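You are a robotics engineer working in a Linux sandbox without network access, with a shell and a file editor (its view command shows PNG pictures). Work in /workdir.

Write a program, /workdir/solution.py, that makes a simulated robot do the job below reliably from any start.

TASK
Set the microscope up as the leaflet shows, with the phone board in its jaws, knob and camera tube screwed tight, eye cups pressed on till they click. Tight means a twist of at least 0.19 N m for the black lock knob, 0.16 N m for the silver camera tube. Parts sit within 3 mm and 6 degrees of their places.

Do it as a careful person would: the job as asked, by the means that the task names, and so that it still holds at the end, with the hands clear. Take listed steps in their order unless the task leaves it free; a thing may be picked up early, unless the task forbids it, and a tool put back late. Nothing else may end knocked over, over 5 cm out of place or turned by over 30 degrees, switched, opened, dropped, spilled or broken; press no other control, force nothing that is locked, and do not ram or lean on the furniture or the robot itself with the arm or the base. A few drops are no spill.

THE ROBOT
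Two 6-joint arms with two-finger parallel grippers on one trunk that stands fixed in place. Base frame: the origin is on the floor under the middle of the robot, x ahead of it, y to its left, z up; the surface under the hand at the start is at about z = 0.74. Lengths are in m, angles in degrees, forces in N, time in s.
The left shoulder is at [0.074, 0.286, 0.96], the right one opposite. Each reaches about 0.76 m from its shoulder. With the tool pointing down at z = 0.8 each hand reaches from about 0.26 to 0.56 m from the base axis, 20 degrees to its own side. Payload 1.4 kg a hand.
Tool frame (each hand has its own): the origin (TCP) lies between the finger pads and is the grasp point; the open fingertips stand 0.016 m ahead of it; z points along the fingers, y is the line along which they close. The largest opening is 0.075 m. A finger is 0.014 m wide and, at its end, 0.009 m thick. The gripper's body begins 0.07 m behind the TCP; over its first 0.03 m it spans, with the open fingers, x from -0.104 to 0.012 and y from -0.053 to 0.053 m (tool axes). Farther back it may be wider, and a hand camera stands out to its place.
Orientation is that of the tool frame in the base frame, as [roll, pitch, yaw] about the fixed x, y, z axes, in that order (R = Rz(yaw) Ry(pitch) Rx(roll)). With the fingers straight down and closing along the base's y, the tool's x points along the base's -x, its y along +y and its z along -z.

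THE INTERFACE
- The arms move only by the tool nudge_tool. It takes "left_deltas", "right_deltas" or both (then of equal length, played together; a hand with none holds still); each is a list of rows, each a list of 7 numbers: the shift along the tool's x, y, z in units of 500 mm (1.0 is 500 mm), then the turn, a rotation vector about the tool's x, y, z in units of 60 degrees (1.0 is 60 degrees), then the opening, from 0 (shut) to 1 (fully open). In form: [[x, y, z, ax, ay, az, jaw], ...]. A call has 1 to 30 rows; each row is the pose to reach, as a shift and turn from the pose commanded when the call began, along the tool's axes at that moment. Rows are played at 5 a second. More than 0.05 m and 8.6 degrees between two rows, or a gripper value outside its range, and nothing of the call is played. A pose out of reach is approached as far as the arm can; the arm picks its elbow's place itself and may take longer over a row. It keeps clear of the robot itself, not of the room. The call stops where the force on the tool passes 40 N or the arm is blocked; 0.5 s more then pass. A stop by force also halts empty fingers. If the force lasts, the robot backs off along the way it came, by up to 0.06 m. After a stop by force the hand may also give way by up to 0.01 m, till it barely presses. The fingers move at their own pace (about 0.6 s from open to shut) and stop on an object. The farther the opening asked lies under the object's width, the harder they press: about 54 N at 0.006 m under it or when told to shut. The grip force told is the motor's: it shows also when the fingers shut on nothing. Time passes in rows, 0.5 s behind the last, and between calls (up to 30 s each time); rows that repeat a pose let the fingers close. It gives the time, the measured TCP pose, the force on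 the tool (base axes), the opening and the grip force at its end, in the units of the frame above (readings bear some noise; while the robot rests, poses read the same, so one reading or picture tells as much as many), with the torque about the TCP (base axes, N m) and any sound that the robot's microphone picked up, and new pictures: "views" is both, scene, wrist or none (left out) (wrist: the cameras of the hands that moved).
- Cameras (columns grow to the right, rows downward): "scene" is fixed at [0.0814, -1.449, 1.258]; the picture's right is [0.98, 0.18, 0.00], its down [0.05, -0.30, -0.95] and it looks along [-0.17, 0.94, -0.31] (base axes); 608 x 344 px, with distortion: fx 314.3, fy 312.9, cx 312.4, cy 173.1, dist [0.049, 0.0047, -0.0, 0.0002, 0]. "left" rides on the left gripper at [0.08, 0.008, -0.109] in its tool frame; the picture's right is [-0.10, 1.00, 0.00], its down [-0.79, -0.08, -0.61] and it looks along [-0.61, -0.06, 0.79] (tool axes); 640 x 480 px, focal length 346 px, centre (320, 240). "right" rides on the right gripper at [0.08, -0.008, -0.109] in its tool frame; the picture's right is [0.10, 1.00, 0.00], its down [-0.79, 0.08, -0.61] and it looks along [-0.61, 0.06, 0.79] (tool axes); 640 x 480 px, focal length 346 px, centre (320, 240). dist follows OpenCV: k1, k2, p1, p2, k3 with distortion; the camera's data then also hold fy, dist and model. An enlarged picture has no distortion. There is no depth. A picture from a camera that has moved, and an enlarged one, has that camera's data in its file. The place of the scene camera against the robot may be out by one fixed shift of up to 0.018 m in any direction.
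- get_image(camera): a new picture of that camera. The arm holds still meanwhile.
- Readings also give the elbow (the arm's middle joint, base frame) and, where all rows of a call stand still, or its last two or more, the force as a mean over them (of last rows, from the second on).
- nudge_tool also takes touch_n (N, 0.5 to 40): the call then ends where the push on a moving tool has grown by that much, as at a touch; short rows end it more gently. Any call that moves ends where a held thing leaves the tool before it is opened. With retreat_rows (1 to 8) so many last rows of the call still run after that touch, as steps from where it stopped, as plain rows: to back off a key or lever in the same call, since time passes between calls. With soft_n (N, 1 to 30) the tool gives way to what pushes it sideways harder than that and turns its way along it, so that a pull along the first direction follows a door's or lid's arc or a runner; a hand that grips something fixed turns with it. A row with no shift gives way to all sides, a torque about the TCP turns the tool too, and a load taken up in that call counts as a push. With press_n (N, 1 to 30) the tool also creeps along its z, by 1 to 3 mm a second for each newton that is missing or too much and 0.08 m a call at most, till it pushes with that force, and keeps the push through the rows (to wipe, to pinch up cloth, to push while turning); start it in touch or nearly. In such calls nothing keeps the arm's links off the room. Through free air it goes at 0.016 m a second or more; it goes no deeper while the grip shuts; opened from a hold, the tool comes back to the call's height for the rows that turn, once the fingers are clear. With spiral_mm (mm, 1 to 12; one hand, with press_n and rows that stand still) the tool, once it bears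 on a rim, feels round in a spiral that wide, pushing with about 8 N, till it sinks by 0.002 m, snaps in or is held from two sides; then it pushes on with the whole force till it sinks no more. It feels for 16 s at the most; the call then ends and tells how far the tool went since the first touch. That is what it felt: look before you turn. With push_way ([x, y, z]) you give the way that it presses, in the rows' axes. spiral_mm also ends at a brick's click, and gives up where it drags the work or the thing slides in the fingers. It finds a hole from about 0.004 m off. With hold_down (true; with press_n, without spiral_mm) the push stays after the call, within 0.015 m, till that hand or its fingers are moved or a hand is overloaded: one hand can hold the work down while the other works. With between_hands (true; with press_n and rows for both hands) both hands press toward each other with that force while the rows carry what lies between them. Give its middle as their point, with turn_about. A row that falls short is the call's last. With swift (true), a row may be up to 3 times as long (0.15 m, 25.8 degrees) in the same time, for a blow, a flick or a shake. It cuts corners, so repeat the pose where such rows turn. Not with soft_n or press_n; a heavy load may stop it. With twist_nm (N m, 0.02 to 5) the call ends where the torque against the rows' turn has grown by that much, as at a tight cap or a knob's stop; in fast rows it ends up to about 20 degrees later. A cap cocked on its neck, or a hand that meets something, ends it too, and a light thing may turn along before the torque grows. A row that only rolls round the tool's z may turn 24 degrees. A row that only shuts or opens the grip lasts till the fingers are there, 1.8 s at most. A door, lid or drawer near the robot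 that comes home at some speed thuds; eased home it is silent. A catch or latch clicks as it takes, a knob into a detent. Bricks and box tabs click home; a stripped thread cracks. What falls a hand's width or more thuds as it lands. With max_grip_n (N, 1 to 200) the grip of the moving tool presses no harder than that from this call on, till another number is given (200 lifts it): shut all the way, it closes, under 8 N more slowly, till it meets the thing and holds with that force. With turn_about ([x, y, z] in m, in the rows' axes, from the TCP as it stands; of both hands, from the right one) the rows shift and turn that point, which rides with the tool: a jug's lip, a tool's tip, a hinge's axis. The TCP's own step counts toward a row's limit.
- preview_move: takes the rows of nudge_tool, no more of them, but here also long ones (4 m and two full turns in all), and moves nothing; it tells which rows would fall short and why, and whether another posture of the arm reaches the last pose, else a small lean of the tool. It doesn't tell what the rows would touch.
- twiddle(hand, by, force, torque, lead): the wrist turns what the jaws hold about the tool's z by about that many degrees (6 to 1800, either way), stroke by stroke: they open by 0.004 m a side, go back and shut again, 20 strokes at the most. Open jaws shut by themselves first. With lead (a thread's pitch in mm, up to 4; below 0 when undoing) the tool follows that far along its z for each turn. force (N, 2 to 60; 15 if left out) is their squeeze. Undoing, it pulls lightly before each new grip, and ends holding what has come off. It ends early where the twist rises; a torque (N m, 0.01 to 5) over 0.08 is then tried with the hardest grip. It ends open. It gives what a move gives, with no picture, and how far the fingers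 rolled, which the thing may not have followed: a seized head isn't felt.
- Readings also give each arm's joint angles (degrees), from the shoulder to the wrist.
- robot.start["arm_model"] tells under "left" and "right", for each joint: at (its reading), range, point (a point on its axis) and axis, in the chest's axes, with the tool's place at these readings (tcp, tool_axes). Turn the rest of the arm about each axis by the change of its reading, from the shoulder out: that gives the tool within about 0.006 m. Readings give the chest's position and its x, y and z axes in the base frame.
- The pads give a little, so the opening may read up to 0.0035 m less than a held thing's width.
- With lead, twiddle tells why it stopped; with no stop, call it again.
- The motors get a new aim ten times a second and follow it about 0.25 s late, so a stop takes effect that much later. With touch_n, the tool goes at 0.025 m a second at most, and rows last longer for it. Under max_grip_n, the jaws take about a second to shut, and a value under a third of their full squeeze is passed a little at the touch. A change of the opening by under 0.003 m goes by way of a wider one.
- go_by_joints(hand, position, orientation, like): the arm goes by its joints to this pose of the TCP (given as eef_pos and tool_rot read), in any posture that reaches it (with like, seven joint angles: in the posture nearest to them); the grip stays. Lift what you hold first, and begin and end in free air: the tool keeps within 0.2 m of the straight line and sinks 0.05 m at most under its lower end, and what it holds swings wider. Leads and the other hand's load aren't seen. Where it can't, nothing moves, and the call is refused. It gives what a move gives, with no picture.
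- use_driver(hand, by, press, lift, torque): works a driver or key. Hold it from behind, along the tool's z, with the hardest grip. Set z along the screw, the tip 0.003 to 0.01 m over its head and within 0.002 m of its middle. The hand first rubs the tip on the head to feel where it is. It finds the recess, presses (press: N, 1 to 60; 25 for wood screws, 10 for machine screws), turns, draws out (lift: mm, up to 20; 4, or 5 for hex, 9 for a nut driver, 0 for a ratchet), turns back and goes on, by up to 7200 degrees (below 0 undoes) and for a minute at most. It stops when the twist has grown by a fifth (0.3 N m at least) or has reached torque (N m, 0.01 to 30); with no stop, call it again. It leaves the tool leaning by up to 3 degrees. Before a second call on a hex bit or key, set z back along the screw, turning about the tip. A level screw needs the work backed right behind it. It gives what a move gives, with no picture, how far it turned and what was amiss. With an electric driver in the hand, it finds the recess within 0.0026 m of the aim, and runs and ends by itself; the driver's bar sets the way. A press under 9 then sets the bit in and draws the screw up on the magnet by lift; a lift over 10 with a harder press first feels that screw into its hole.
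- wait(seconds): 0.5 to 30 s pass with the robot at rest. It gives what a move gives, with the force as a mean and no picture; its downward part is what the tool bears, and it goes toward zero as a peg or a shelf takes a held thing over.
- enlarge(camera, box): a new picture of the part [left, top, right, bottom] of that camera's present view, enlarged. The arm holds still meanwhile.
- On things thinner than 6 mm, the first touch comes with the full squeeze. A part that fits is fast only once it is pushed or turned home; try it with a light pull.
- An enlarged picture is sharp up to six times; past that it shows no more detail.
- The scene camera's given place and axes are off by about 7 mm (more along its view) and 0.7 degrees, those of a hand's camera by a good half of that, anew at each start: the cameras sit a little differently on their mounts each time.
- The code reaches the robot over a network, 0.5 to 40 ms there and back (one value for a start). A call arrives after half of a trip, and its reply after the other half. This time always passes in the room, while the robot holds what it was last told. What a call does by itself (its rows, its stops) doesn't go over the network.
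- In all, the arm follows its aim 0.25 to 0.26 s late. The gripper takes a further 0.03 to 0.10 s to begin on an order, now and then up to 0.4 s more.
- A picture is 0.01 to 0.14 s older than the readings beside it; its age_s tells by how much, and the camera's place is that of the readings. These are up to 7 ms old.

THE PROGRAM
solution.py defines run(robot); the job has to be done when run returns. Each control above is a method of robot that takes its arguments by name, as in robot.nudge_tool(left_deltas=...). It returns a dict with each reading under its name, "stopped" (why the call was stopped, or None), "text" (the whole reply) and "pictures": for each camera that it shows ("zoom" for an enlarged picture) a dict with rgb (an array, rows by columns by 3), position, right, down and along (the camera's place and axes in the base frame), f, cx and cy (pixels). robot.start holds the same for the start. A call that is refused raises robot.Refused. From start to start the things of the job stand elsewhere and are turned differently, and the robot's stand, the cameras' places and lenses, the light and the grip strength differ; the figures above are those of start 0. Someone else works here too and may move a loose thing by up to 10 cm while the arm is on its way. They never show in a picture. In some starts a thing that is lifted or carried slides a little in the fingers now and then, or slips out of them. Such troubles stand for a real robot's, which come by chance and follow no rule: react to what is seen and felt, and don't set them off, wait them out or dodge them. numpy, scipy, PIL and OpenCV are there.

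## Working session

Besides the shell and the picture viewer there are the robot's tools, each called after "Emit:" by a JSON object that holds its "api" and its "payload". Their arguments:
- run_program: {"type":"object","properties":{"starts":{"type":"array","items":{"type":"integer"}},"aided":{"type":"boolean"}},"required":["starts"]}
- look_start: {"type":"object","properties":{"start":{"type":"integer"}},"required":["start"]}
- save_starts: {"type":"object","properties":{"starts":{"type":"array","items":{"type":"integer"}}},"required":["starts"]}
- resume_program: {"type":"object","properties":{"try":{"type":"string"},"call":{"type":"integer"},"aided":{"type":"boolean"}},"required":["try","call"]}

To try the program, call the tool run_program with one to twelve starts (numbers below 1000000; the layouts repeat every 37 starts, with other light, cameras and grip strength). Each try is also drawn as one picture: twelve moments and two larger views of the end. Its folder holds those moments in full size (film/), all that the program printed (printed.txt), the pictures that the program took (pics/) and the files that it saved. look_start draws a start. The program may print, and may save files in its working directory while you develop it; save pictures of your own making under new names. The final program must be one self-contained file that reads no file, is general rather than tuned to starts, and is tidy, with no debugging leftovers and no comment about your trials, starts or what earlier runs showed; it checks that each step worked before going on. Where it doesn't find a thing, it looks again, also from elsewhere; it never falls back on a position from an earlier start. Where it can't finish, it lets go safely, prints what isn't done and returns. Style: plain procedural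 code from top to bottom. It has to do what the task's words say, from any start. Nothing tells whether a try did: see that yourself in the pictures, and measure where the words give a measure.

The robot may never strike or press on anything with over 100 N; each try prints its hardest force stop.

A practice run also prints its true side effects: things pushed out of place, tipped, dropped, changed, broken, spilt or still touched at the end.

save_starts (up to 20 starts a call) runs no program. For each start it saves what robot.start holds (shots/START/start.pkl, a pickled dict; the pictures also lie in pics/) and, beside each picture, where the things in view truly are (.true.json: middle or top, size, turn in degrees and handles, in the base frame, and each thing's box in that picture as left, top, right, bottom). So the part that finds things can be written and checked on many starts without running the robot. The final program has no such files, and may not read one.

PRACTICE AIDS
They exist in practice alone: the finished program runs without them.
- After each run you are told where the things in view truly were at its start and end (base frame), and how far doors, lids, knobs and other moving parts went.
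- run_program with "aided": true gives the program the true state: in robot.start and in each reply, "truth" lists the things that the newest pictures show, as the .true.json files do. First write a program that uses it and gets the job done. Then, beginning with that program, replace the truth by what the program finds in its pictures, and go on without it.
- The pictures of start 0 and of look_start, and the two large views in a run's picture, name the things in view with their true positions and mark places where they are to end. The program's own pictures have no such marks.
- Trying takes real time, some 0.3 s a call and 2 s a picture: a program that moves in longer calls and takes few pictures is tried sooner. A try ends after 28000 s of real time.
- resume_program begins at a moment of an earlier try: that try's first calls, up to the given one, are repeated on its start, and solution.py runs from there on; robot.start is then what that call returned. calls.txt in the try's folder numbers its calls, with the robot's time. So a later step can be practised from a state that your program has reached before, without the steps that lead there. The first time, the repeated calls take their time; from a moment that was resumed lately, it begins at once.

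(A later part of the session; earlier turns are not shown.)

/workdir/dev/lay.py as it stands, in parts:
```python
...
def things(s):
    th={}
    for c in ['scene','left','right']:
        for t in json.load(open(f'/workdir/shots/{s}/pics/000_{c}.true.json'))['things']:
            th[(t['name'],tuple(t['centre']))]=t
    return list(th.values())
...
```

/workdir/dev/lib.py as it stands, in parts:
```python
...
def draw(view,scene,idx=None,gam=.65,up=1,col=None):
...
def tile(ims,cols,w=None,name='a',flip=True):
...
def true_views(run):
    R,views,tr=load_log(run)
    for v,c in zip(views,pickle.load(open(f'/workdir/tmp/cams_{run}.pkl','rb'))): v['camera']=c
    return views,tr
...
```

```bash
cd /workdir && cat src/40_fit.py src/50_world.py
```

```text
# ----------------------------------------------------------------------------------------------
# Seeing: the shapes' edges are laid over a picture and pulled onto the edges found there
# ----------------------------------------------------------------------------------------------

def make_view(picture, camera):
    """A picture with its camera's pose. Colours are kept as brightness and two colour differences."""
    rgb = picture["rgb"].astype(np.float32)
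    return {"rgb": picture["rgb"], "tones": cv2.GaussianBlur(tones_of(rgb), (0, 0), 0.7), "camera": camera,
            "f": float(picture["f"]), "centre": np.array([picture["cx"], picture["cy"]], float) - 0.5,
            "size": np.array(rgb.shape[1::-1])}


def tones_of(rgb):
    mix = np.array([[0.333, 0.6, -0.35], [0.334, -0.6, -0.35], [0.333, 0.0, 0.7]], np.float32)
    return (np.sqrt(rgb + 6) * 20).astype(np.float32) @ mix


def project(view, local):
    return local[..., :2] / np.maximum(local[..., 2:], 1e-3) * view["f"] + view["centre"]


def rays_of(view, pixels):
    return np.concatenate([(pixels - view["centre"]) / view["f"], np.ones(pixels.shape[:-1] + (1,))], -1)


def in_frame(view, pixels, border=3):
    (x, y), (width, height) = np.moveaxis(pixels, -1, 0), view["size"] - 1
    return np.minimum(np.minimum(x, width - x), np.minimum(y, height - y)) >= border


def sample(image, pixels):
    flat = pixels.reshape(len(pixels), -1, 2).astype(np.float32)
    values = cv2.remap(image, flat, None, cv2.INTER_LINEAR, borderMode=cv2.BORDER_REPLICATE)
    return values.reshape(pixels.shape[:-1] + image.shape[2:])


def cast(scene, rays):
    """Depth, paint, normal and owner of what each ray meets first; scene lists (shape, pose in the camera)."""
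    depth, paint = np.full(len(rays), np.inf), np.full(len(rays), PAINT["table"])
    normal, owner = np.zeros((len(rays), 3)), np.full(len(rays), -1)
    ways = unit(rays)
    for index, (shape, at) in enumerate(scene):
        middle = apply(at, shape["middle"])
        near = np.flatnonzero(middle @ middle - np.maximum(ways @ middle, 0) ** 2 < shape["radius"] ** 2)
        if not len(near):
            continue
        corners, normals = apply(at, shape["points"])[shape["faces"]], shape["normals"] @ at[:3, :3].T
        offsets = (normals * corners[:, 0]).sum(1)
        front = np.flatnonzero(offsets < 0)
        walls = np.cross(corners[front], np.roll(corners[front], -1, 1)).astype(np.float32)
        some = rays[near].astype(np.float32)
        inside = some @ walls[:, 0].T <= 0
        for k in (1, 2, 3):
            inside &= some @ walls[:, k].T <= 0
        ray, face = np.nonzero(inside)
        ray, face = near[ray], front[face]
        hit = offsets[face] / np.minimum((rays[ray] * normals[face]).sum(1), -1e-9)
        np.minimum.at(depth, ray, hit)
        first = hit == depth[ray]
        ray, face = ray[first], face[first]
        paint[ray], normal[ray], owner[ray] = shape["paints"][face], normals[face], index
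    return depth, paint, normal, owner


def outline(view, scene, index, most=350):
    """Points along the visible edges of one member of the scene, with the change of colour due across them."""
    shape, at = scene[index]
    points = apply(at, shape["points"])
    front = ((shape["normals"] @ at[:3, :3].T) * points[shape["faces"][:, 0]]).sum(1) < 0
    a, b = front[shape["sides"]].T
    ends = points[shape["edges"]]
    flat = project(view, ends)
    outside = ((flat < 0).all(1) | (flat > view["size"]).all(1)).any(1)
    edges = np.flatnonzero(((a != b) | (a & shape["sharp"])) & (ends[..., 2] > 0.02).all(1) & ~outside)
    lengths = np.minimum(norm(flat[edges, 1] - flat[edges, 0]), 900)
    if lengths.sum() < 12:
        return None
    run = np.cumsum(lengths)
    gap = max(2.0, run[-1] / (2.5 * most))
    marks = np.arange(0.7, run[-1], gap)
    which = np.searchsorted(run, marks)
    edges, part = edges[which], 1 - (run[which] - marks) / lengths[which]
    local = ends[edges, 0] + part[:, None] * (ends[edges, 1] - ends[edges, 0])
    pixels = project(view, local)
    across = unit(flat[edges, 1] - flat[edges, 0])[:, ::-1] * [1, -1]
    keep = in_frame(view, pixels)
    if keep.sum() < 6:
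        return None
    edges, part, local, pixels, across = (v[keep] for v in (edges, part, local, pixels, across))
    wide = 2 + 0.0015 * view["f"] / np.maximum(local[:, 2:], 0.05)
    probes = np.stack([pixels, pixels - 1.2 * across, pixels + 1.2 * across, pixels - wide * across, pixels + wide * across])
    depth, paint, normal, owner = (v.reshape(5, len(pixels), *v.shape[1:])
                                   for v in cast(scene, rays_of(view, probes).reshape(-1, 3)))
    clear = depth[0] > local[:, 2] - 0.0006
    seam = (paint[1] == paint[2]) & ((normal[1] * normal[2]).sum(1) > 0.93) & \
        (np.abs(np.minimum(depth[1], 9) - np.minimum(depth[2], 9)) < 0.004)
    hidden = ((owner != index) & (depth < local[:, 2] - 0.002))[1:].any(0)
    if shape["paints"][0] == PAINT["hand"]:
        hidden |= (owner[1] == owner[2]) | (apply(inverse(at), local)[:, 2] < -0.045)
    else:
        hidden |= (paint[1:] == PAINT["hand"]).any(0) & np.isin(paint[1:3], (PAINT["black"], PAINT["hand"])).all(0)
    keep = clear & ~seam & ~hidden & (owner[1:3] == index).any(0)
    if keep.sum() < 6:
        return None
    tones = tones_of(PALETTE)
    return {"points": apply(inverse(at), local[keep]), "pixels": pixels[keep], "across": across[keep],
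            "change": (tones[paint[2]] - tones[paint[1]])[keep], "edges": edges[keep], "part": part[keep],
            "border": (owner[1] != owner[2])[keep], "length": keep.sum() * gap,
            "shown": keep.sum() / (keep | (hidden & ~seam)).sum() * in_frame(view, project(view, points), 0).mean()}


def edge_strength(slopes, change):
    """How well slopes of colour across an edge agree with the change that is due there."""
    due = norm(change)[:, None]
    along = (slopes * unit(change)[:, None]).sum(-1)
    size = norm(slopes)
    return np.where(due > 45, np.maximum(along, 0) * np.clip(along / (size + 1e-6), 0, 1), size)


def find_edges(view, line, reach):
    """For each outline point, the three best edges within reach across it: their offsets and their worth."""
    steps = np.arange(-reach - 2, reach + 3.0)
    along = line["across"][:, ::-1] * [1, -1]
    spots = line["pixels"][:, None] + steps[:, None] * line["across"][:, None]
    profile = sum(sample(view["tones"], spots + k * along[:, None]) for k in (-1.5, 0, 1.5)) / 3
    strength = edge_strength((profile[:, 2:] - profile[:, :-2]) / 2, line["change"])
    before, peak, after = strength[:, :-2], strength[:, 1:-1], strength[:, 2:]
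    offsets = steps[2:-2] + 0.5 * (after - before) / np.maximum(2 * peak - before - after, 1e-6)
    enough = np.maximum(0.06 * norm(line["change"]), 2.5)[:, None]
    worth = np.where((peak > before) & (peak >= after) & (peak > 0.9) & in_frame(view, spots[:, 2:-2], 1),
                     peak ** 2 / (peak ** 2 + enough ** 2), 0)
    best = np.argsort(-worth, 1)[:, :3]
    return np.clip(np.take_along_axis(offsets, best, 1), -99, 99), np.take_along_axis(worth, best, 1)


def find_shift(view, line, reach, doubt):
    """The shift of the whole outline that meets the most edges, told in the form of find_edges."""
    step = max(2, int(reach / 12))
    slopes = cv2.GaussianBlur(view["tones"], (0, 0), 0.6 * step)
    right, down = (cv2.Sobel(slopes, -1, *order, scale=step / 8) for order in ((1, 0), (0, 1)))
    grid = np.arange(-(reach // step), reach // step + 1) * step
    shifts = np.stack(np.meshgrid(grid, grid), -1).reshape(-1, 2)
    few = slice(None, None, len(line["pixels"]) // 120 + 1)
    spots, across, change = line["pixels"][few, None] + shifts, line["across"][few, None], line["change"][few]
    strength = edge_strength(sample(right, spots) * across[..., :1] + sample(down, spots) * across[..., 1:], change)
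    enough = np.maximum(0.1 * norm(change), 3)[:, None]
    met = np.where(in_frame(view, spots), strength / (strength + enough), 0.15)
    score = np.average(met, 0, sureness(change)) - 0.01 * (norm(shifts) / doubt) ** 2
    return (line["across"] @ shifts[score.argmax()])[:, None], np.ones((len(line["pixels"]), 1))


def sureness(change):
    """Edges between two colours are sure to show; those between faces of one colour may not."""
    return np.clip(norm(change) / 90, 0.3, 1)


def edge_slopes(view, line, at):
    """How the outline's points move across their edges for a small motion of the thing in its own axes."""
    local = apply(at, line["points"])
    pull = np.c_[line["across"], -(line["across"] * local[:, :2]).sum(1) / local[:, 2]] * view["f"] / local[:, 2:]
    own = pull @ at[:3, :3]
    return np.c_[own, np.cross(line["points"], own)]


def edge_misses(view, line, at, found, scale):
    """Each outline point's miss in pixels to the edge that suits it best, and the weight of that pair."""
    moved = ((project(view, apply(at, line["points"])) - line["pixels"]) * line["across"]).sum(1)
    misses = found[0] - moved[:, None]
    weights = found[1] / (1 + (misses / scale) ** 2) ** 2
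    pick = weights.argmax(1)[:, None]
    return np.take_along_axis(misses, pick, 1)[:, 0], np.take_along_axis(weights, pick, 1)[:, 0]


def match(view, scene, index, spread, most=200):
    """Fits one member of the scene, whose pose is known to within spread, to the picture's edges."""
    shape, start = scene[index]
    scene, at, prior = list(scene), start, np.linalg.inv(spread)
    line = outline(view, scene, index, most // 2)
    if line is None:
        return None
    slopes = edge_slopes(view, line, at)
    doubt = np.sqrt(np.percentile(((slopes @ spread) * slopes).sum(1), 80))
    grain = np.hypot(0.7, 0.00025 * view["f"] / max(apply(at, shape["middle"])[2], 0.05))
    stages = [(0, 6)] * int(doubt > 2.5 * grain) + [(18, 8)] * int(doubt > 10 * grain) + \
        [(8, 4)] * int(doubt > 1.5 * grain) + [(4, 2), (2.5, 1.2)]
    for reach, scale in stages:
        found = find_edges(view, line, round(reach * grain)) if reach else \
            find_shift(view, line, int(min(3 * doubt, 130)), doubt)
        for _ in range(4):
            miss, weight = edge_misses(view, line, at, found, scale * grain)
            slopes = edge_slopes(view, line, at)
            trust = weight * min(1, 70 / len(miss)) / (0.6 * scale * grain) ** 2
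            information, pull = slopes.T @ (slopes * trust[:, None]), slopes.T @ (trust * miss)
            step = np.linalg.solve(information + prior, pull - prior @ to_twist(inverse(start) @ at))
            at = at @ from_twist(step)
        scene[index] = shape, at
        line = outline(view, scene, index, most)
        if line is None:
            return None
    weight = edge_misses(view, line, at, find_edges(view, line, round(2.5 * grain)), 2 * grain)[1]
    moved = to_twist(inverse(start) @ at)
    return {"at": at, "information": information, "moved": moved, "surprise": np.sqrt(moved @ prior @ moved),
            "fit": np.average(weight, weights=sureness(line["change"])), "shown": line["shown"],
            "length": line["length"]}


# ----------------------------------------------------------------------------------------------
# The world as believed: one Kalman filter over the arms' errors and the poses of all things
# ----------------------------------------------------------------------------------------------

# An arm's share of the filter: joint offsets, the joints' give under weight, errors of the present posture,
# the camera's seat on its mount and the arm's seat on the trunk. Each thing has six slots, in its own axes.
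OFFSET, GIVE, DRIFT, MOUNT, SEAT = (slice(k, k + 6) for k in range(0, 30, 6))
ARM_SLOTS = 30
DRIFT_SD = np.radians([0.15, 0.12, 0.12, 0.16, 0.22, 0.25])
ARM_MEAN = np.radians(np.r_[np.zeros(6), 0, 0.05, 0.06, 0.7, 1.1, 1.0, np.zeros(12), 0, 0, 0, 0, -1, 0])
ARM_SD = np.r_[np.radians([2.2] * 6), np.radians([1e-3, 0.06, 0.06, 0.25, 0.3, 0.3]), DRIFT_SD,
               0.0023, 0.0023, 0.005, np.radians([0.3] * 3), 0.006, 0.005, 0.005, np.radians([0.3, 0.5, 1e-3])]


def spread_of(across, up, tilt, spin):
    """A covariance from standard deviations in mm and degrees, about a vertical axis."""
    return np.diag(np.r_[np.array([across, across, up]) * MM, np.radians([tilt, tilt, spin])] ** 2)


def upright_spread(shape, at, *sizes):
    """Such a covariance about a thing's middle, in the thing's own axes."""
    to_own = adjoint(inverse(at) @ pose(None, apply(at, shape["middle"])))
    return to_own @ spread_of(*sizes) @ to_own.T


def tool_read(reading, hand):
    return pose(Rotation.from_euler("xyz", reading[hand + "_tool_rot"], degrees=True).as_matrix(), reading[hand + "_eef_pos"])


def camera_read(picture):
    u, _, v = np.linalg.svd(np.array([picture["right"], picture["down"], picture["along"]]).T)
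    return pose(u @ v, picture["position"])


def new_world(robot):
    world = {"robot": robot, "things": [], "spread": np.diag(np.tile(ARM_SD, 2) ** 2), "views": []}
    for k, hand in enumerate(HANDS):
        tool = tool_read(robot.start, hand)
        q = joints_for(hand, tool)
        world[hand] = {"slot": k * ARM_SLOTS, "errors": ARM_MEAN.copy(), "read": q, "aim": q, "jaw": 1.0,
                       "width": robot.start[hand + "_width"], "load": 0.0, "way": np.zeros(6),
                       "mount": inverse(tool) @ camera_read(robot.start["pictures"][hand])}
    return world


def slots(owner, part=slice(0, 6)):
    return slice(owner["slot"] + part.start, owner["slot"] + part.stop)


def joint_errors(world, hand, q):
    """By how many degrees the joints truly stand beyond their readings."""
    arm = world[hand]
    errors = arm["errors"]
    return np.degrees(errors[OFFSET] + errors[DRIFT] + errors[GIVE] * weight_torques(hand, q, arm["load"]))


def true_joints(world, hand):
    return world[hand]["read"] + joint_errors(world, hand, world[hand]["read"])


def seat_of(world, hand):
    """The small motion that takes the arm from where it is built to where it truly is."""
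    return shoulder_of(hand) @ from_twist(world[hand]["errors"][SEAT]) @ inverse(shoulder_of(hand))


def tool_of(world, hand):
    return seat_of(world, hand) @ forward(hand, true_joints(world, hand))


def mount_of(world, hand):
    return world[hand]["mount"] @ from_twist(world[hand]["errors"][MOUNT])


def camera_of(world, hand):
    return tool_of(world, hand) @ mount_of(world, hand)


def place_of(world, thing):
    """A thing's pose in the base frame; that of a held thing is kept in the tool's frame."""
    return tool_of(world, thing["hand"]) @ thing["at"] if thing["hand"] else thing["at"]


def motion_of(world, at, hand=None, own=None):
    """How a pose moves in its own axes with the filter's values: it rides on a hand, has slots of its own, or both."""
    motion = np.zeros((6, len(world["spread"])))
    if hand:
        arm = world[hand]
        joints = adjoint(inverse(at) @ seat_of(world, hand)) @ joint_motions(hand, true_joints(world, hand))[0]
        motion[:, slots(arm, SEAT)] = adjoint(inverse(at) @ shoulder_of(hand))
        motion[:, slots(arm, OFFSET)] = motion[:, slots(arm, DRIFT)] = joints
        motion[:, slots(arm, GIVE)] = joints * weight_torques(hand, arm["read"], arm["load"])
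    if own:
        motion[:, own] = np.eye(6)
    return motion


def add_thing(world, kind, at, spread):
    thing = {"kind": kind, "shape": shape_of(kind), "hand": None, "slot": len(world["spread"]), "fitted": False}
    world["spread"] = np.pad(world["spread"], (0, 6))
    world["things"].append(thing)
    put_thing(world, thing, at, spread)
    return thing


def put_thing(world, thing, at, spread, hand=None):
    """Forgets what was known of a thing's pose and begins anew."""
    thing.update(at=at, hand=hand, lost=False)
    world["spread"][slots(thing)] = world["spread"][:, slots(thing)] = 0
    world["spread"][slots(thing), slots(thing)] = spread


def loosen(world, thing, *sizes):
    """Admits that a thing may have moved by so much."""
    spread = upright_spread(thing["shape"], place_of(world, thing), *sizes)
    world["spread"][slots(thing), slots(thing)] += spread


def note_joints(world, hand, q):
    """Takes over a new reading; the errors of the old posture fade with the distance gone."""
    arm = world[hand]
    gone = np.abs(q - arm["read"])
    kept = np.exp(-gone.max() / 90) * (1 - 0.25 * np.minimum(gone, 1))
    drift = slots(arm, DRIFT)
    arm["read"] = q
    arm["errors"][DRIFT] *= kept
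    world["spread"][drift] *= kept[:, None]
    world["spread"][:, drift] *= kept
    world["spread"][drift, drift] += np.diag((1 - kept ** 2) * DRIFT_SD ** 2)


def learn(world, motion, information, moved):
    """The filter's step for a measured small motion, which already allows for what was known before."""
    spread = world["spread"]
    link = spread @ motion.T
    before = motion @ link
    change = link @ np.linalg.solve(before + np.eye(6) * 1e-12, moved)
    spread -= link @ np.linalg.solve(np.eye(6) + information @ before, information) @ link.T
    world["spread"] = (spread + spread.T) / 2
    for hand in HANDS:
        world[hand]["errors"] += change[slots(world[hand], slice(0, ARM_SLOTS))]
    for thing in world["things"]:
        thing["at"] = thing["at"] @ from_twist(change[slots(thing)])


def scene_of(world, view, things):
    """These things and then the hand that took the picture, in the axes of its camera."""
    back, tool = inverse(view["camera"]), inverse(mount_of(world, view["hand"]))
    return [(thing["shape"], back @ place_of(world, thing)) for thing in things] + \
        [(fingers_at(round(view["width"] / MM * 10)), tool), (palm_shape(), tool)]


def in_sight(view, shape, at):
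    """The radius in pixels at which a thing shows, or 0."""
    middle = apply(at, shape["middle"])
    size = view["f"] * shape["radius"] / max(middle[2], 0.02)
    return size * (middle[2] > 0.02 and in_frame(view, project(view, middle), -size))


def study(world, view, first=(), others=True):
    """Fits the things in a picture one by one and learns from each; gives the fits by the things' slots."""
    hand, fits = view["hand"], {}
    view["camera"] = camera_of(world, hand)
    things = [t for t in world["things"] if not t["lost"] and
              in_sight(view, t["shape"], inverse(view["camera"]) @ place_of(world, t))]
    distance = [norm(apply(place_of(world, t), t["shape"]["middle"]) - view["camera"][:3, 3]) for t in things]
    wanted = [k for k, t in enumerate(things) if any(t is f for f in first)]
    rest = [k for k in np.argsort(distance) if others and k not in wanted and distance[k] < 0.55 and things[k]["kind"] in LANDMARKS]
    for k in sorted(wanted + rest[:5], key=lambda k: -things[k]["shape"]["radius"]):
        thing, scene = things[k], scene_of(world, view, things)
        motion = motion_of(world, place_of(world, thing), thing["hand"], slots(thing)) - adjoint(inverse(scene[k][1])) @ \
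            motion_of(world, view["camera"], hand, slots(world[hand], MOUNT))
        fit = fits[thing["slot"]] = match(view, scene, k, motion @ world["spread"] @ motion.T + np.eye(6) * 1e-12)
        if believable(fit):
            learn(world, motion, fit["information"], fit["moved"])
            view["camera"] = camera_of(world, hand)
    return fits


def believable(fit):
    return fit is not None and fit["fit"] > 0.5 and fit["surprise"] < 6 and fit["length"] > 50


def study_fingers(world, view):
    """The fingers in a picture tell where its camera sits on the hand."""
    hand = view["hand"]
    view["camera"] = camera_of(world, hand)
    scene = scene_of(world, view, [])
    motion = np.zeros((6, len(world["spread"])))
    motion[:, slots(world[hand], MOUNT)] = -adjoint(inverse(scene[0][1]))
    fit = match(view, scene, 0, motion @ world["spread"] @ motion.T, 400)
    if believable(fit):
        learn(world, motion, fit["information"], fit["moved"])
    return fit
```

```bash
cd /workdir && cat src/60_search.py dev/lib.py tmp/t.py dev/survey0.py
```

```text
# ----------------------------------------------------------------------------------------------
# Finding things: poses on a grid are rated by colours and edges, and the best ones are fitted
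# ----------------------------------------------------------------------------------------------

def add_maps(view):
    """At half size: how much each pixel looks like each paint, and how near it is to an edge of each direction."""
    rgb = cv2.pyrDown(view["rgb"]).astype(np.float32)
    least = np.minimum.reduce(cv2.split(rgb))
    low, high = np.percentile(least, (80, 96))
    rgb = rgb * np.float32(PALETTE[PAINT["table"]] / np.median(rgb[(least >= low) & (least <= high)], 0)) + 8
    mean = rgb @ np.full(3, 1 / 3, np.float32)
    tints, paints = rgb / mean[..., None] - 1, []
    for name, colour in zip(COLOURS, np.float32(PALETTE + 8)):
        tint, light = colour / colour.mean() - 1, np.log(mean / colour.mean())
        depth = np.clip(tints @ tint / (tint @ tint + 1e-6), 0.6, 1.7)
        off_tint = norm(tints - depth[..., None] * tint) / ((0.16 if name == "black" else 0.08) + 0.16 * norm(tint))
        darkest = {"black": -3, "silver": -1.1, "blue": -1, "white": -0.3, "table": -0.25, "foam": -0.3}.get(name, -0.7)
        paints.append(np.exp(-off_tint ** 2 / 2 - (light - np.clip(light, darkest, 0.5)) ** 2 / 0.06))
    right, down = (cv2.Sobel(view["tones"], -1, *order, scale=1 / 8) for order in ((1, 0), (0, 1)))
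    xx, yy, xy = (np.einsum("...i,...i", *pair) for pair in ((right, right), (down, down), (right, down)))
    level, slant = (xx - yy) / (xx + yy + 5), 2 * xy / (xx + yy + 5)
    edges = [np.uint8(np.maximum(cv2.addWeighted(level, np.cos(a), slant, np.sin(a), 0), 0) * 255) for a in np.arange(8) * np.pi / 4]
    view["paints"] = np.uint8(np.array(paints) * 255)
    view["edges"] = {size: np.array([cv2.blur(cv2.dilate(e, np.ones((size, size), np.uint8)), (3, 3))[::2, ::2] for e in edges])
                     for size in (5, 11)}


def add_known(world, view, things):
    """At half size: how far off the known things and the hand are, and where they account for the colour seen."""
    if "paints" not in view:
        add_maps(view)
    pixels = np.stack(np.meshgrid(*(np.arange(3.0, n, 8) for n in view["size"])), -1)
    depth, paint, _, owner = (v.reshape(*pixels.shape[:2], -1).repeat(4, 0).repeat(4, 1)[..., 0]
                              for v in cast(scene_of(world, view, things), rays_of(view, pixels).reshape(-1, 3)))
    view["depth"] = np.pad(np.float32(np.minimum(depth, 9))[1:-1, 1:-1], 1)
    view["known"] = np.isin(owner, [k for k, t in enumerate(things) if t["kind"] in ("leaflet", "carton")]) | (owner >= len(things))
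    for p in np.unique(paint[owner >= 0]):
        view["known"] |= (cv2.dilate(np.uint8((paint == p) & (owner >= 0)), None, iterations=3) > 0) & (view["paints"][p] > 100)


def half_pixels(view, x, y, z):
    """Where points in the camera's axes fall in the half-size maps, as one number each."""
    (cx, cy), (width, height) = view["centre"].tolist(), (view["size"] // 2).tolist()
    scale = view["f"] / 2 / np.maximum(z, 0.01)
    return np.int32(np.clip(y * scale + (cy + 1) / 2, 0, height - 1)) * width + np.int32(np.clip(x * scale + (cx + 1) / 2, 0, width - 1))


@functools.cache
def template(kind, round_about, down):
    """Edge points with their directions, and points on faces with their paints, as seen from one side."""
    shape = shape_of(kind)
    view = {"f": 500.0, "centre": np.array([319.5, 319.5]), "size": np.array([640, 640])}
    at = shift(z=max(0.35, 3 * shape["radius"])) @ turn("y", 180 - 15 * down) @ turn("z", -20 * round_about) @ \
        shift(*-shape["middle"])
    line, rng = outline(view, [(shape, at)], 0, 120), np.random.default_rng(0)
    weights = np.cumsum(sureness(line["change"]) + 0.3 * line["border"])
    picked = np.searchsorted(weights, (np.arange(48) * 0.618034 % 1) * weights[-1])
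    ends = shape["points"][shape["edges"][line["edges"][picked]]]
    rays = rays_of(view, np.stack(np.meshgrid(*np.linspace(line["pixels"].min(0), line["pixels"].max(0), 50).T), -1))
    depth, paint = cast([(shape, at)], rays.reshape(-1, 3))[:2]
    grid = paint.reshape(50, 50).astype(np.uint8)
    inner = (cv2.erode(grid, None) == cv2.dilate(grid, None)).ravel()
    weights = np.isfinite(depth) * (inner + 0.01)
    weights /= np.maximum(np.bincount(paint, weights)[paint], 2) ** 0.75
    spots = rng.choice(len(paint), 24, p=weights / weights.sum())
    faces = apply(inverse(at), rays.reshape(-1, 3)[spots] * depth[spots, None])
    return np.float32(faces.T), paint[spots], np.float32(line["points"][picked].T), np.float32(unit(ends[:, 1] - ends[:, 0]).T)


def rate(view, kind, poses, fine):
    """For many poses of a thing: the shares of its edges and of its colours that are there, and the share in sight."""
    local = np.float32(inverse(view["camera"]) @ poses)
    spin, place, n = local[:, :3, :3], local[:, :3, 3:], 48 if fine else 16
    way = -np.einsum("ni,nij->nj", apply(local, shape_of(kind)["middle"]), spin)
    sides = np.round(np.degrees(np.arctan2(way[:, 1], way[:, 0])) / 20) % 18 * 13 + np.round(np.degrees(np.arccos(unit(way)[:, 2])) / 15)
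    sides, which = np.unique(sides.astype(int), return_inverse=True)
    faces, paints, points, tangents = (np.array(v) for v in zip(*(template(kind, *divmod(int(s), 13)) for s in sides)))
    x, y, z = np.moveaxis(spin @ faces[which, :, :n // 2] + place, 1, 0)
    spots = half_pixels(view, x, y, z)
    seen = np.float32(view["depth"].take(spots) > z - 0.015)
    colours = np.einsum("ij,ij->i", view["paints"].take(paints[which, :n // 2] * view["depth"].size + spots), seen)
    shown = seen @ np.ones(n // 2, np.float32)
    colours, edges = colours / 255 / (shown + 0.2), np.zeros(len(poses))
    some = np.flatnonzero(colours > 0.45)
    x, y, z = np.moveaxis(spin[some] @ points[which[some], :, :n] + place[some], 1, 0)
    dx, dy, dz = np.moveaxis(spin[some] @ tangents[which[some], :, :n], 1, 0)
    spots = half_pixels(view, x, y, z)
    seen = np.float32(view["depth"].take(spots) > z - 0.015)
    normal = np.int32(np.arctan2(dx * z - x * dz, y * dz - dy * z) * (8 / np.pi) + 8.5) % 8
    met = view["edges"][5 if fine else 11].take(normal * view["depth"].size + spots)
    edges[some] = np.einsum("ij,ij->i", met, seen) / 255 / (seen @ np.ones(n, np.float32) + 1)
    return edges, colours, shown / (n // 2)


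def view_worth(views, places, radius):
    """How good each picture is for a thing of this radius at each of these places."""
    worth = []
    for view in views:
        local = apply(inverse(view["camera"]), places)
        x, y, z = local.T[:, None] + 0.7 * radius * np.array([[0, 1, -1, 0, 0], [0, 0, 0, 1, -1], [0] * 5])[..., None]
        seen = view["depth"].take(half_pixels(view, x, y, z)) > np.maximum(z - radius - 0.03, 0.01)
        worth.append(seen.mean(0) ** 3 / np.maximum(norm(local), 0.2 + radius) ** 2)
    return np.array(worth)


def rate_all(views, kind, poses, fine, count):
    """The ratings of many poses, each from the pictures that show its place best."""
    shape = shape_of(kind)
    places, which = np.unique(np.round(apply(poses, shape["middle"]) / 0.02).astype(int) @ [1, 1000, 1000000],
                              return_index=True, return_inverse=True)[1:]
    worth = view_worth(views, apply(poses[places], shape["middle"]), shape["radius"])
    worth *= worth >= np.sort(worth, 0)[-min(count, len(views))]
    total, weight = np.zeros(len(poses)), np.zeros(len(poses))
    for view, good in zip(views, worth):
        chosen = np.flatnonzero(good[which] > 0.3)
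        for some in np.array_split(chosen, len(chosen) // 5000 + 1) if len(chosen) else ():
            edges, colours, seen = rate(view, kind, poses[some], fine)
            total[some] += edges * colours * seen ** 2
            weight[some] += seen ** 2
    return total / (weight + 0.1)


def floor_at(world, places):
    """The height of the table, or of the tray or the base on it, under these places."""
    floor = np.full(len(places), TABLE)
    for thing in world["things"]:
        if thing["kind"] in ("tray", "base"):
            _, _, half, _, high = thing["shape"]["solids"][0]
            floor[(np.abs(apply(inverse(thing["at"]), places)[:, :2]) < half).all(1)] = TABLE + high
    return floor


def likely_places(views, kind, region, step):
    """The places on a grid near which some picture shows the thing's main colour beside an edge."""
    shape = shape_of(kind)
    places = np.stack(np.meshgrid(*(np.arange(low, high, step) for low, high in region), [TABLE + 0.015]), -1).reshape(-1, 3)
    main = np.bincount(shape["paints"][shape["skin_faces"]]).argmax()
    worth = view_worth(views, places, 0.01)
    worth *= worth >= np.sort(worth, 0)[-min(2, len(views))]
    likely = np.zeros(len(places), bool)
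    size = np.ones((min(int(shape["radius"] * 700), 90) + 3,) * 2, np.uint8)
    for view, good in zip(views, worth > 0):
        if good.any():
            near = np.minimum(cv2.dilate(view["paints"][main] * ~view["known"], None), view["edges"][5].max(0))
            spots = half_pixels(view, *apply(inverse(view["camera"]), places[good]).T)
            likely[good] |= cv2.dilate(cv2.blur(near, (3, 3)), size).take(spots) > 130
    return places[likely]


def distinct(kind, poses, scores, count, apart):
    """The best poses that differ from each other by so many metres at some corner."""
    shape = shape_of(kind)
    marks = shape["middle"] + np.vstack([np.zeros(3), np.eye(3) * shape["radius"] * 0.6])
    order = np.argsort(-scores)[:4000]
    alike = likenesses(kind)
    marks = marks[[0, 3]] if len(alike) > 2 else marks
    spots, kept = apply(poses[order], marks), []
    while len(order) and len(kept) < count:
        kept.append(order[0])
        others = (norm(spots[:, None] - apply(poses[order[0]] @ alike[:2], marks)).max(2) > apart).all(1)
        order, spots = order[others], spots[others]
    return poses[kept], scores[kept]


def candidates(world, views, kind, region, rests, count, spread=3):
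    """The poses in a region at which a thing of this kind most seems to lie."""
    shape = shape_of(kind)
    step = 0.004 + 0.07 * shape["radius"]
    places = likely_places(views, kind, region, step)
    places[:, 2] = floor_at(world, places) if shape["radius"] < 0.1 else TABLE
    found, ratings = [np.zeros((0, 4, 4))], [np.zeros(0)]
    for rest in rests if len(places) else ():
        alike = KINDS[kind][1] if abs(rest[2, 2]) > 0.999 else 1
        gap = min(np.degrees(1.6 * step / shape["radius"]), 24)
        spins = turn("z", np.arange(0, 360 / alike, gap if alike <= 2 else 360))
        poses = (shift(*places.T)[:, None] @ (spins @ rest)).reshape(-1, 4, 4)
        poses = distinct(kind, poses, rate_all(views, kind, poses, False, min(spread, 2)), 40, 2 * step)[0]
        nudges = np.stack(np.meshgrid(*[np.linspace(-0.9, 0.9, 5)] * 2, np.linspace(-0.8, 0.8, 5 if alike <= 2 else 1)), -1).reshape(-1, 3)
        pivots = pose(None, apply(poses, shape["middle"]))[:, None]
        poses = (pivots @ shift(*nudges.T[:2] * step) @ turn("z", nudges[:, 2] * gap) @ inverse(pivots) @ poses[:, None]).reshape(-1, 4, 4)
        found.append(poses)
    for tray in (t for t in world["things"] if t["kind"] == "tray"):
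        found += [tray["at"] @ mm(*at, foot) @ turn("z", np.arange(4) * 90.0) for kinds, at, _, foot in TRAY_HOLES if kind in kinds]
    poses = np.concatenate(found)
    if not len(poses):
        return []
    poses, ratings = distinct(kind, poses, rate_all(views, kind, poses, True, spread), count, 0.25 * shape["radius"] + 0.003)
    return poses[ratings > max(0.2, 0.6 * ratings[0])]


def judge(world, views, kind, at, others, sizes=(3, 2, 3, 6), count=3):
    """Fits a supposed thing to its best pictures; gives a score of up to 1 and the fitted pose."""
    shape = shape_of(kind)
    worth = view_worth(views, apply(at, shape["middle"])[None], shape["radius"])[:, 0]
    total, weight, best = 0.0, 0.12, (0.0, at)
    for k in np.argsort(-worth)[:count]:
        view = views[k]
        back = inverse(view["camera"])
        fit = worth[k] > 0.3 and match(view, [(shape, back @ at)] + scene_of(world, view, others), 0,
                                       upright_spread(shape, at, *sizes), 80)
        if fit:
            fitted = view["camera"] @ fit["at"]
            _, colours, seen = rate(view, kind, fitted[None], True)
            score = fit["fit"] * colours[0] * np.exp(-max(fit["surprise"] - 2.5, 0) / 4)
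            total, weight = total + score * seen[0] ** 2, weight + seen[0] ** 2
            best = max(best, (score * seen[0], fitted), key=lambda pair: pair[0])
    return total / weight, best[1]


def solid_distance(shape, points):
    """How far points, given in a thing's axes, lie outside its plain solids."""
    least = np.full(points.shape[:-1], np.inf)
    for at, form, half, low, high in shape["solids"]:
        p = apply(inverse(at), points)
        out = np.abs(p[..., :2]) - half if form == "square" else norm(p[..., :2])[..., None] - half[0]
        out = np.concatenate([out, np.abs(p[..., 2:] - (low + high) / 2) - (high - low) / 2], -1)
        least = np.minimum(least, norm(np.maximum(out, 0)) + np.minimum(out.max(-1), 0))
    return least


def overlap(shape, at, thing):
    """The share of either of two things' surfaces that lies in the other."""
    between = inverse(thing["at"]) @ at
    return max((solid_distance(thing["shape"], apply(between, shape["skin"])) < 0.001).mean(),
               (solid_distance(shape, apply(inverse(between), thing["shape"]["skin"])) < 0.001).mean())
import os; os.environ["OMP_NUM_THREADS"]="1"; os.environ["OPENBLAS_NUM_THREADS"]="1"
import glob, pickle, sys, json, time
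for _f in sorted(glob.glob('/workdir/src/[0-8]*.py')): exec(compile(open(_f).read(), _f, 'exec'))
np.set_printoptions(precision=4,suppress=True,linewidth=170)
def campose(p):
    R=np.array([p['right'],p['down'],p['along']]).T; u,_,v=np.linalg.svd(R); return pose(u@v,p['position'])
def tool_r(r,h): return pose(Rotation.from_euler('xyz',r[h+'_tool_rot'],degrees=True).as_matrix(),r[h+'_eef_pos'])
def draw(view,scene,idx=None,gam=.65,up=1,col=None):
    im=(255*(view['rgb']/255.)**gam).astype(np.uint8)[:,:,::-1].copy()
    if up!=1: im=cv2.resize(im,None,fx=up,fy=up,interpolation=cv2.INTER_CUBIC)
    for i in (range(len(scene)) if idx is None else idx):
        l=outline(view,scene,i,600)
        if l is None: continue
        for p in l['pixels']:
            x,y=np.round((p+.5)*up-.5).astype(int); im[y,x]=col or (255,0,255)
            if up>1 or True: im[y,min(x+1,im.shape[1]-1)]=col or (255,0,255)
    return im
def tile(ims,cols,w=None,name='a',flip=True):
    out=[]
    for im in ims:
        lab=None
        if isinstance(im,tuple): lab,im=im
        if flip: im=im[::-1,::-1]
        im=cv2.resize(im,(w,w*3//4),interpolation=cv2.INTER_AREA) if w else im.copy()
        if lab is not None: cv2.putText(im,str(lab),(2,14),0,.5,(0,0,255),1)
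        out.append(im)
    while len(out)%cols: out.append(out[0]*0)
    cv2.imwrite(f'/workdir/tmp/{name}.png',np.vstack([np.hstack(out[i:i+cols]) for i in range(0,len(out),cols)]))
def rectify(view,plane,xr,yr,res=4,grid=10):
    xs=np.arange(xr[0],xr[1],1/res); ys=np.arange(yr[1],yr[0],-1/res)
    P=np.stack(list(np.meshgrid(xs,ys))+[np.zeros((len(ys),len(xs)))],-1)*MM
    px=project(view,apply(inverse(view['camera'])@plane,P)).astype(np.float32)
    im=cv2.remap((255*(view['rgb']/255.)**.6).astype(np.uint8)[:,:,::-1].copy(),px,None,cv2.INTER_CUBIC)
    o=im.copy()
    for x in range(int(np.ceil(xr[0]/grid))*grid,xr[1],grid):
        u=int(round((x-xr[0])*res)); cv2.line(o,(u,0),(u,im.shape[0]),(255,255,255),1); cv2.putText(im,str(x),(u+1,10),0,.33,(0,0,255),1)
    for y in range(int(np.ceil(yr[0]/grid))*grid,yr[1],grid):
        v=int(round((yr[1]-y)*res)); cv2.line(o,(0,v),(im.shape[1],v),(255,255,255),1); cv2.putText(im,str(y),(1,v-1),0,.33,(0,0,255),1)
    return cv2.addWeighted(im,.75,o,.25,0)
def edge_terms(view,line,at,found,scale):
    return (*edge_misses(view,line,at,found,scale),edge_slopes(view,line,at),None)

class Mock:
    Refused=KeyError
def load_log(run):
    log,X,tr=pickle.load(open(f'/workdir/runs/{run}/log.pkl','rb'))
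    s=int(run.split('start')[1]); R=Mock(); R.start=pickle.load(open(f'/workdir/shots/{s}/start.pkl','rb'))
    views=[]
    for e in log:
        if e['tag'] not in('survey','cal'): continue
        v=make_view(e['p'],None); v.update(hand=e['h'],width=e['w'],q=joints_for(e['h'],e['tool']),tag=e['tag']); views.append(v)
    th={}
    for e in log:
        for t in e['truth']: th[(t['name'],tuple(t['centre']))]=t
    import lay
    for t in lay.things(s): th[(t['name'],tuple(t['centre']))]=t
    return R,views,list(th.values())
NAME={'microscope base':'base','white stage plate':'plate','spot lamp':'lamp','brown board jaw':'jaw','green phone board':'board','square column':'column','black spacer sleeve':'sleeve','blue focus arm':'arm','binocular body':'body','eyepiece':'eyepiece','red eyepiece camera':'camera','black lock knob':'knob','rubber eye cup':'cup','silver camera tube':'tube','packing insert':'tray'}
def tpose(t): return shift(*t['centre'])@turn('z',t['yaw'])@shift(*-shape_of(NAME[t['name']])['middle'])
def true_views(run):
    R,views,tr=load_log(run)
    for v,c in zip(views,pickle.load(open(f'/workdir/tmp/cams_{run}.pkl','rb'))): v['camera']=c
    return views,tr
def best_views(views,p,n=3):
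    def sc(v):
        l=apply(inverse(v['camera']),p); px=project(v,l)
        return (l[2]<0)*99+(not(in_frame(v,px,25) and (px[1]<185 or (abs(px[0]-318)<65 and px[1]<330))))*9+l[2]
    return sorted(views,key=sc)[:n]
import sys; sys.path.insert(0,'/workdir/dev')
from lib import *
run=sys.argv[1]
R,views,tr=load_log(run); w=new_world(R); w['left'],w['right']=pickle.load(open(f'tmp/cal_{run}.pkl','rb'))
views=true_views(run)[0]
t0=time.time()
for v in views: add_maps(v)
print('maps',time.time()-t0)
reg=((.12,.78),(-.68,.6))
for group in (('base','tray','leaflet','carton','dispenser'),('body','arm'),('plate','board','column','sleeve','camera','knob','tube','eyepiece','cup','jaw','lamp')):
  t0=time.time()
  for v in views: add_known(w,v,w['things'])
  print('depth',round(time.time()-t0,1)); others=list(w['things'])
  for k in group:
    t0=time.time(); rests=rest_poses(k) if k in('jaw','lamp') else [mm(z=12*(k=='board'))@shift(*-shape_of(k)['middle'][:2])]
    c=candidates(w,views,k,reg if k not in('leaflet','carton','dispenser') else ((.3,.95),(-.5,.8)),rests,8 if len(rests)>1 else 4); t1=time.time()
    J=sorted([judge(w,views,k,a,others) for a in c],key=lambda x:-x[0])
    T=[t['centre'] for t in tr if NAME.get(t['name'])==k] or [[0,0,0]]
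    print(k,round(t1-t0,1),round(time.time()-t1,1),' | '.join(f"{s:.2f} e{1e3*norm(np.array(T)-apply(a,shape_of(k)['middle'])).min():.0f} t{angle_between(a[:3,2],UP):.0f}" for s,a in J))
    if J and len(group)<6: add_thing(w,k,J[0][1],spread_of(1,1,1,1))
tile([draw(v,scene_of(w,v,w['things'])) for v in (views[4],[v for v in views if v['hand']=='left'][1])],2)
import sys; sys.path.insert(0,'/workdir/dev')
from lib import *
import k as K
def plan(X,h,x,y):
    best=None
    for dist in (.42,.38,.35,.32):
        for tilt in range(0,60,3):
            M=K.viewpose(X[h],(x,y,.74),dist,0,tilt,0,(320,115))
            if slack_of(joints_for(h,M))>3 and M[0,3]>.2 and M[2,3]>.95: return M
def run(robot):
    import traceback
    try: main(robot)
    except Exception: print(traceback.format_exc()[-400:])
def main(robot):
    st=robot.start; log=[]
    X={h:inverse(tool_r(st,h))@campose(st['pictures'][h]) for h in HANDS}
    b=np.array(st['truth'][0]['centre']); b[2]=.76
    def go(h,M):
        K.go(robot,h,M)
    def snap(h,tag,M,o=1.):
        r=robot.nudge_tool(**{h+'_deltas':[[0,0,0,0,0,0,o]]*2},views='wrist')
        log.append(dict(h=h,tag=tag,M=M,tool=tool_r(r,h),p=r['pictures'][h],w=r[h+'_width'],truth=r['truth'],other=tool_r(r,'left' if h=='right' else 'right')))
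        pickle.dump((log,X,st['truth']),open('log.pkl','wb'))
    park={h:shift(.2,.55*SIDE[h],1.1)@turn('z',50*SIDE[h])@turn('y',150) for h in HANDS}
    go('left',park['left'])
    for h in ['right','left']:
        for y,xs in (((-.42,(.25,.44,.62)),(-.12,(.62,.44,.25))) if h=='right' else ((.36,(.25,.44,.62)),(.06,(.62,.44,.25)))):
            for x in xs:
                M=plan(X,h,x,y)
                try: go(h,M); snap(h,'survey',M)
                except robot.Refused: print('refused',h,x,y)
        az0=np.degrees(np.arctan2(b[1]-.3*SIDE[h],b[0]-.06))
        for daz,t0,roll in ((0,0,-80),(0,0,80),(45,35,0),(-45,35,0),(0,45,0)):
            for tilt in range(t0,70,3):
                M=K.viewpose(X[h],b,.33,az0+daz,tilt,roll,(320,115))
                if slack_of(joints_for(h,M))>4 and M[2,3]>.95: break
            else: continue
            try: go(h,M); snap(h,'cal',M)
            except robot.Refused: pass
        go(h,park[h])
    if abs(b[0]-.329)<.002:
        for h in HANDS:
            M=shift(.3,.45*SIDE[h],1.15)@turn('z',30*SIDE[h])@turn('y',115); go(h,M)
            for o in (0,.3,.6,1):
                robot.nudge_tool(**{h+'_deltas':[[0,0,0,0,0,0,o]]*3}); snap(h,'fing',M,o)
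                log[-1]['z']=robot.enlarge(camera=h,box=[200,170,440,350])['pictures']['zoom']
        for R in (turn('z',-20)@turn('y',130),turn('z',-20)@turn('y',130)@turn('z',90),turn('z',-20)@turn('y',130)@turn('z',-90),turn('z',-80)@turn('y',100),turn('z',-20)@turn('y',130)@turn('z',45),turn('z',-20)@turn('y',130)@turn('z',-45)):
            Ml=shift(.42,.13,1.0)@R
            if slack_of(joints_for('left',Ml))<0: continue
            c=apply(Ml,[-.02,0,-.07])
            for tilt in range(85,40,-5):
                M=K.viewpose(X['right'],c,.38,70,tilt,0,(320,125))
                if slack_of(joints_for('right',M))>2: break
            else: continue
            try: go('left',Ml); go('right',M); snap('right','side',M)
            except robot.Refused: print('side refused')
```

```bash
cd /workdir && cat dev/k.py dev/lay.py && python - <<'E'
import cv2
a=cv2.imread('tmp/leaf.png'); print(a.shape)
cv2.imwrite('tmp/a.png',cv2.resize(a,None,fx=1000/a.shape[1],fy=1000/a.shape[1],interpolation=cv2.INTER_AREA))
E
python - <<'E'
import sys; sys.path.insert(0,'/workdir/dev')
import lay
for t in lay.things(0): print(t['name'],t['centre'],t.get('size'),t['yaw'])
E
```

```text
import numpy as np, pickle, cv2
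from scipy.spatial.transform import Rotation as Rot
np.set_printoptions(precision=4,suppress=True,linewidth=160)
rad=np.radians
def T(R=None,p=(0,0,0)):
    M=np.eye(4)
    if R is not None: M[:3,:3]=R
    M[:3,3]=p
    return M
def inv(M):
    return T(M[:3,:3].T,-M[:3,:3].T@M[:3,3])
def rv(v): return cv2.Rodrigues(np.asarray(v,float))[0]
def logr(R): return Rot.from_matrix(R).as_rotvec()
def rx(a): return rv([rad(a),0,0])
def ry(a): return rv([0,rad(a),0])
def rz(a): return rv([0,0,rad(a)])
def unit(v): v=np.asarray(v,float); return v/np.linalg.norm(v)
SG={'left':1,'right':-1}
LO=np.array([-148,-88,2,-88,2,-118.]);HI=np.array([173,118,175,88,178,118.])
def chain(h,q):
    s=SG[h]
    M=T(rz(-s*q[0]),(.06,.3*s,.96)); F=[M]
    M=M@T(ry(q[1]),(.02,0,0)); F.append(M)
    M=M@T(ry(q[2]-90),(0,0,.264)); F.append(M)
    M=M@T(ry(q[3]),(.245,0,.06)); F.append(M)
    M=M@T(rz(s*(q[4]-90)),(.074,0,0)); F.append(M)
    M=M@T(rx(-s*q[5])); F.append(M)
    F.append(M@T(ry(90),(.1663,0,-.044)))
    return F
def fk(h,q): return chain(h,q)[-1]
def ik(h,M):
    s=SG[h]
    W=M[:3,3]+M[:3,:3]@[-.044,0,-.1663]-[.06,.3*s,.96]
    a=np.degrees(np.arctan2(W[1],W[0])); R=rz(-a)@M[:3,:3]; z=R[:,2]
    yaw=np.degrees(np.arcsin(np.clip(z[1],-1,1))); p=np.arctan2(-z[2],z[0])
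    if p<-np.pi/2: p+=2*np.pi
    R2=(ry(np.degrees(p))@rz(yaw)).T@R
    roll=np.degrees(np.arctan2(R2[2,1],R2[1,1]))
    r=np.hypot(W[0],W[1])-.02-.074*np.cos(p); v=W[2]+.074*np.sin(p)
    d=np.hypot(r,v); L1,L2=.264,np.hypot(.245,.06)
    if d>=L1+L2 or d<.02: return None
    q2=np.degrees(np.arctan2(r,v)-np.arccos((L1*L1+d*d-L2*L2)/(2*L1*d)))
    q3=180-np.degrees(np.arccos((L1*L1+L2*L2-d*d)/(2*L1*L2)))+np.degrees(np.arctan2(.06,.245))
    q=np.array([-s*a,q2,q3,np.degrees(p)-q2-q3+90,90+s*yaw,-s*roll])
    return q if (q>=LO).all() and (q<=HI).all() else None
def Q(r,h): return np.delete(np.array(r[h+'_joint angles'],float),2)
def tool(r,h): return T(Rot.from_euler('xyz',r[h+'_tool_rot'],degrees=True).as_matrix(),r[h+'_eef_pos'])
def campose(p): 
    R=np.array([p['right'],p['down'],p['along']]).T; u,_,v=np.linalg.svd(R); return T(u@v,p['position'])
def go(robot,h,M):
    q=ik(h,M)
    return robot.go_by_joints(hand=h,position=M[:3,3].tolist(),orientation=Rot.from_matrix(M[:3,:3]).as_euler('xyz',degrees=True).tolist(),like=np.insert(q,2,0).tolist())
def viewpose(X,target,dist,az,tilt,roll=0,px=(320,110)):
    """tool pose: ray through px hits target; ray is tilted by tilt from straight down toward azimuth az"""
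    d=unit(X[:3,:3]@[(px[0]-320)/346,(px[1]-240)/346,1])
    y=unit(np.array([0,1,0])-d*d[1]); A=np.array([np.cross(y,d),y,d]).T
    B=rz(az)@ry(180-tilt)@rz(roll)
    R=B@A.T
    return T(R,np.array(target)-B[:,2]*dist-R@X[:3,3])
if __name__=='__main__':
    for s in range(6):
        d=pickle.load(open(f'shots/{s}/start.pkl','rb'))
        for h in SG:
            E=inv(fk(h,Q(d,h)))@tool(d,h)
            X=inv(tool(d,h))@campose(d['pictures'][h])
            print(h,E[:3,3]*1e3,np.degrees(logr(E[:3,:3])),np.abs(ik(h,tool(d,h))-Q(d,h)).max().round(2),X[:3,3],np.degrees(logr(X[:3,:3])))
import pickle, json, numpy as np, cv2
def things(s):
    th={}
    for c in ['scene','left','right']:
        for t in json.load(open(f'/workdir/shots/{s}/pics/000_{c}.true.json'))['things']:
            th[(t['name'],tuple(t['centre']))]=t
    return list(th.values())
if __name__=='__main__':
    ims=[]
    ab={'microscope base':'BASE','white stage plate':'pl','spot lamp':'L','brown board jaw':'j','green phone board':'b','square column':'C','black spacer sleeve':'s','blue focus arm':'A','binocular body':'B','eyepiece':'e','red eyepiece camera':'r','black lock knob':'k','rubber eye cup':'c','silver camera tube':'t'}
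    for s in range(20):
        im=np.full((215,380,3),255,np.uint8)
        P=lambda x,y:(int(190-y*300),int(230-x*300))
        for sy in (.3,-.3): cv2.circle(im,P(.06,sy),int(.5*300),(220,220,220),1)
        for t in things(s):
            if t['tilt'] not in (0,90) or (t['tilt']==90 and t['name']!='spot lamp') or abs(t['foot_top_z'][0]-.74)>.001 and t['name']!='green phone board': print(s,t['name'],t['centre'],t['tilt'],t['foot_top_z'])
            sx,sy=t['size'][:2]
            if t['name']=='spot lamp': sx,sy=.03,.03
            a=np.radians(t['yaw']);R=np.array([[np.cos(a),-np.sin(a)],[np.sin(a),np.cos(a)]])
            c=np.array(t['centre'][:2])
            pts=np.array([P(*(c+R@[i*sx/2,j*sy/2])) for i,j in((1,1),(1,-1),(-1,-1),(-1,1))])
            cv2.polylines(im,[pts],True,(200,100,0),1)
            if t['name'] in('microscope base','blue focus arm','binocular body'): cv2.line(im,P(*c),P(*(c+R@[0,sy/2])),(0,0,255),1)
            cv2.putText(im,ab[t['name']],(P(*c)[0]-4,P(*c)[1]+4),0,.4,(0,0,0),1)
        cv2.putText(im,str(s),(2,15),0,.6,(0,0,255),1);cv2.rectangle(im,(0,0),(379,214),(0,0,0),1)
        ims.append(im)
    cv2.imwrite('tmp/a.png',np.vstack([np.hstack(ims[i:i+4]) for i in range(0,20,4)]))
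(1440, 2560, 3)
microscope base [0.422, -0.122, 0.773] [0.19, 0.207, 0.066] -92.0
white stage plate [0.222, -0.313, 0.745] [0.11, 0.056, 0.01] -73.0
spot lamp [0.511, 0.251, 0.749] [0.018, 0.044, 0.083] -88.0
brown board jaw [0.248, -0.186, 0.753] [0.02, 0.046, 0.027] 45.0
spot lamp [0.33, 0.323, 0.749] [0.018, 0.044, 0.083] 129.0
green phone board [0.334, -0.42, 0.754] [0.069, 0.036, 0.004] -118.0
square column [0.181, 0.217, 0.817] [0.03, 0.024, 0.153] -151.0
black spacer sleeve [0.46, -0.279, 0.764] [0.046, 0.04, 0.048] -47.0
blue focus arm [0.487, -0.45, 0.765] [0.075, 0.16, 0.05] -154.0
binocular body [0.359, -0.29, 0.802] [0.092, 0.106, 0.124] -90.0
eyepiece [0.498, 0.338, 0.766] [0.03, 0.03, 0.052] -73.0
eyepiece [0.283, -0.017, 0.766] [0.03, 0.03, 0.052] -175.0
red eyepiece camera [0.527, 0.024, 0.768] [0.042, 0.042, 0.056] 121.0
black lock knob [0.225, -0.098, 0.749] [0.038, 0.038, 0.019] 159.0
rubber eye cup [0.608, 0.078, 0.747] [0.034, 0.034, 0.015] 1.0
rubber eye cup [0.556, 0.092, 0.747] [0.034, 0.034, 0.015] 7.0
```

View /workdir/tmp/a.png

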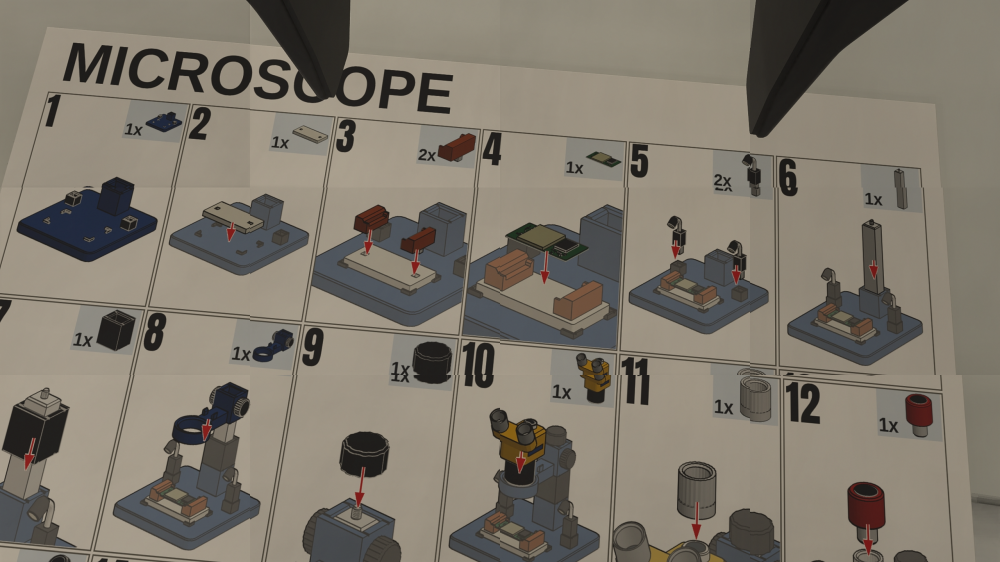

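```bash
cd /workdir && python - <<'E'
import sys; sys.path.insert(0,'/workdir/dev')
from lib import *
run='012_start2'
views,tr=true_views(run)
a=cv2.imread('shots/2/pics/000_scene.png')[40:300,150:500]
L=[v for v in views if v['hand']=='left']
ims=[cv2.resize(a,(640,480),interpolation=cv2.INTER_CUBIC)[::-1,::-1]]+[draw(v,[]) for v in (L[0],L[2],views[3])]
tile(ims,2,520)
E
```

```text
(no output)
```

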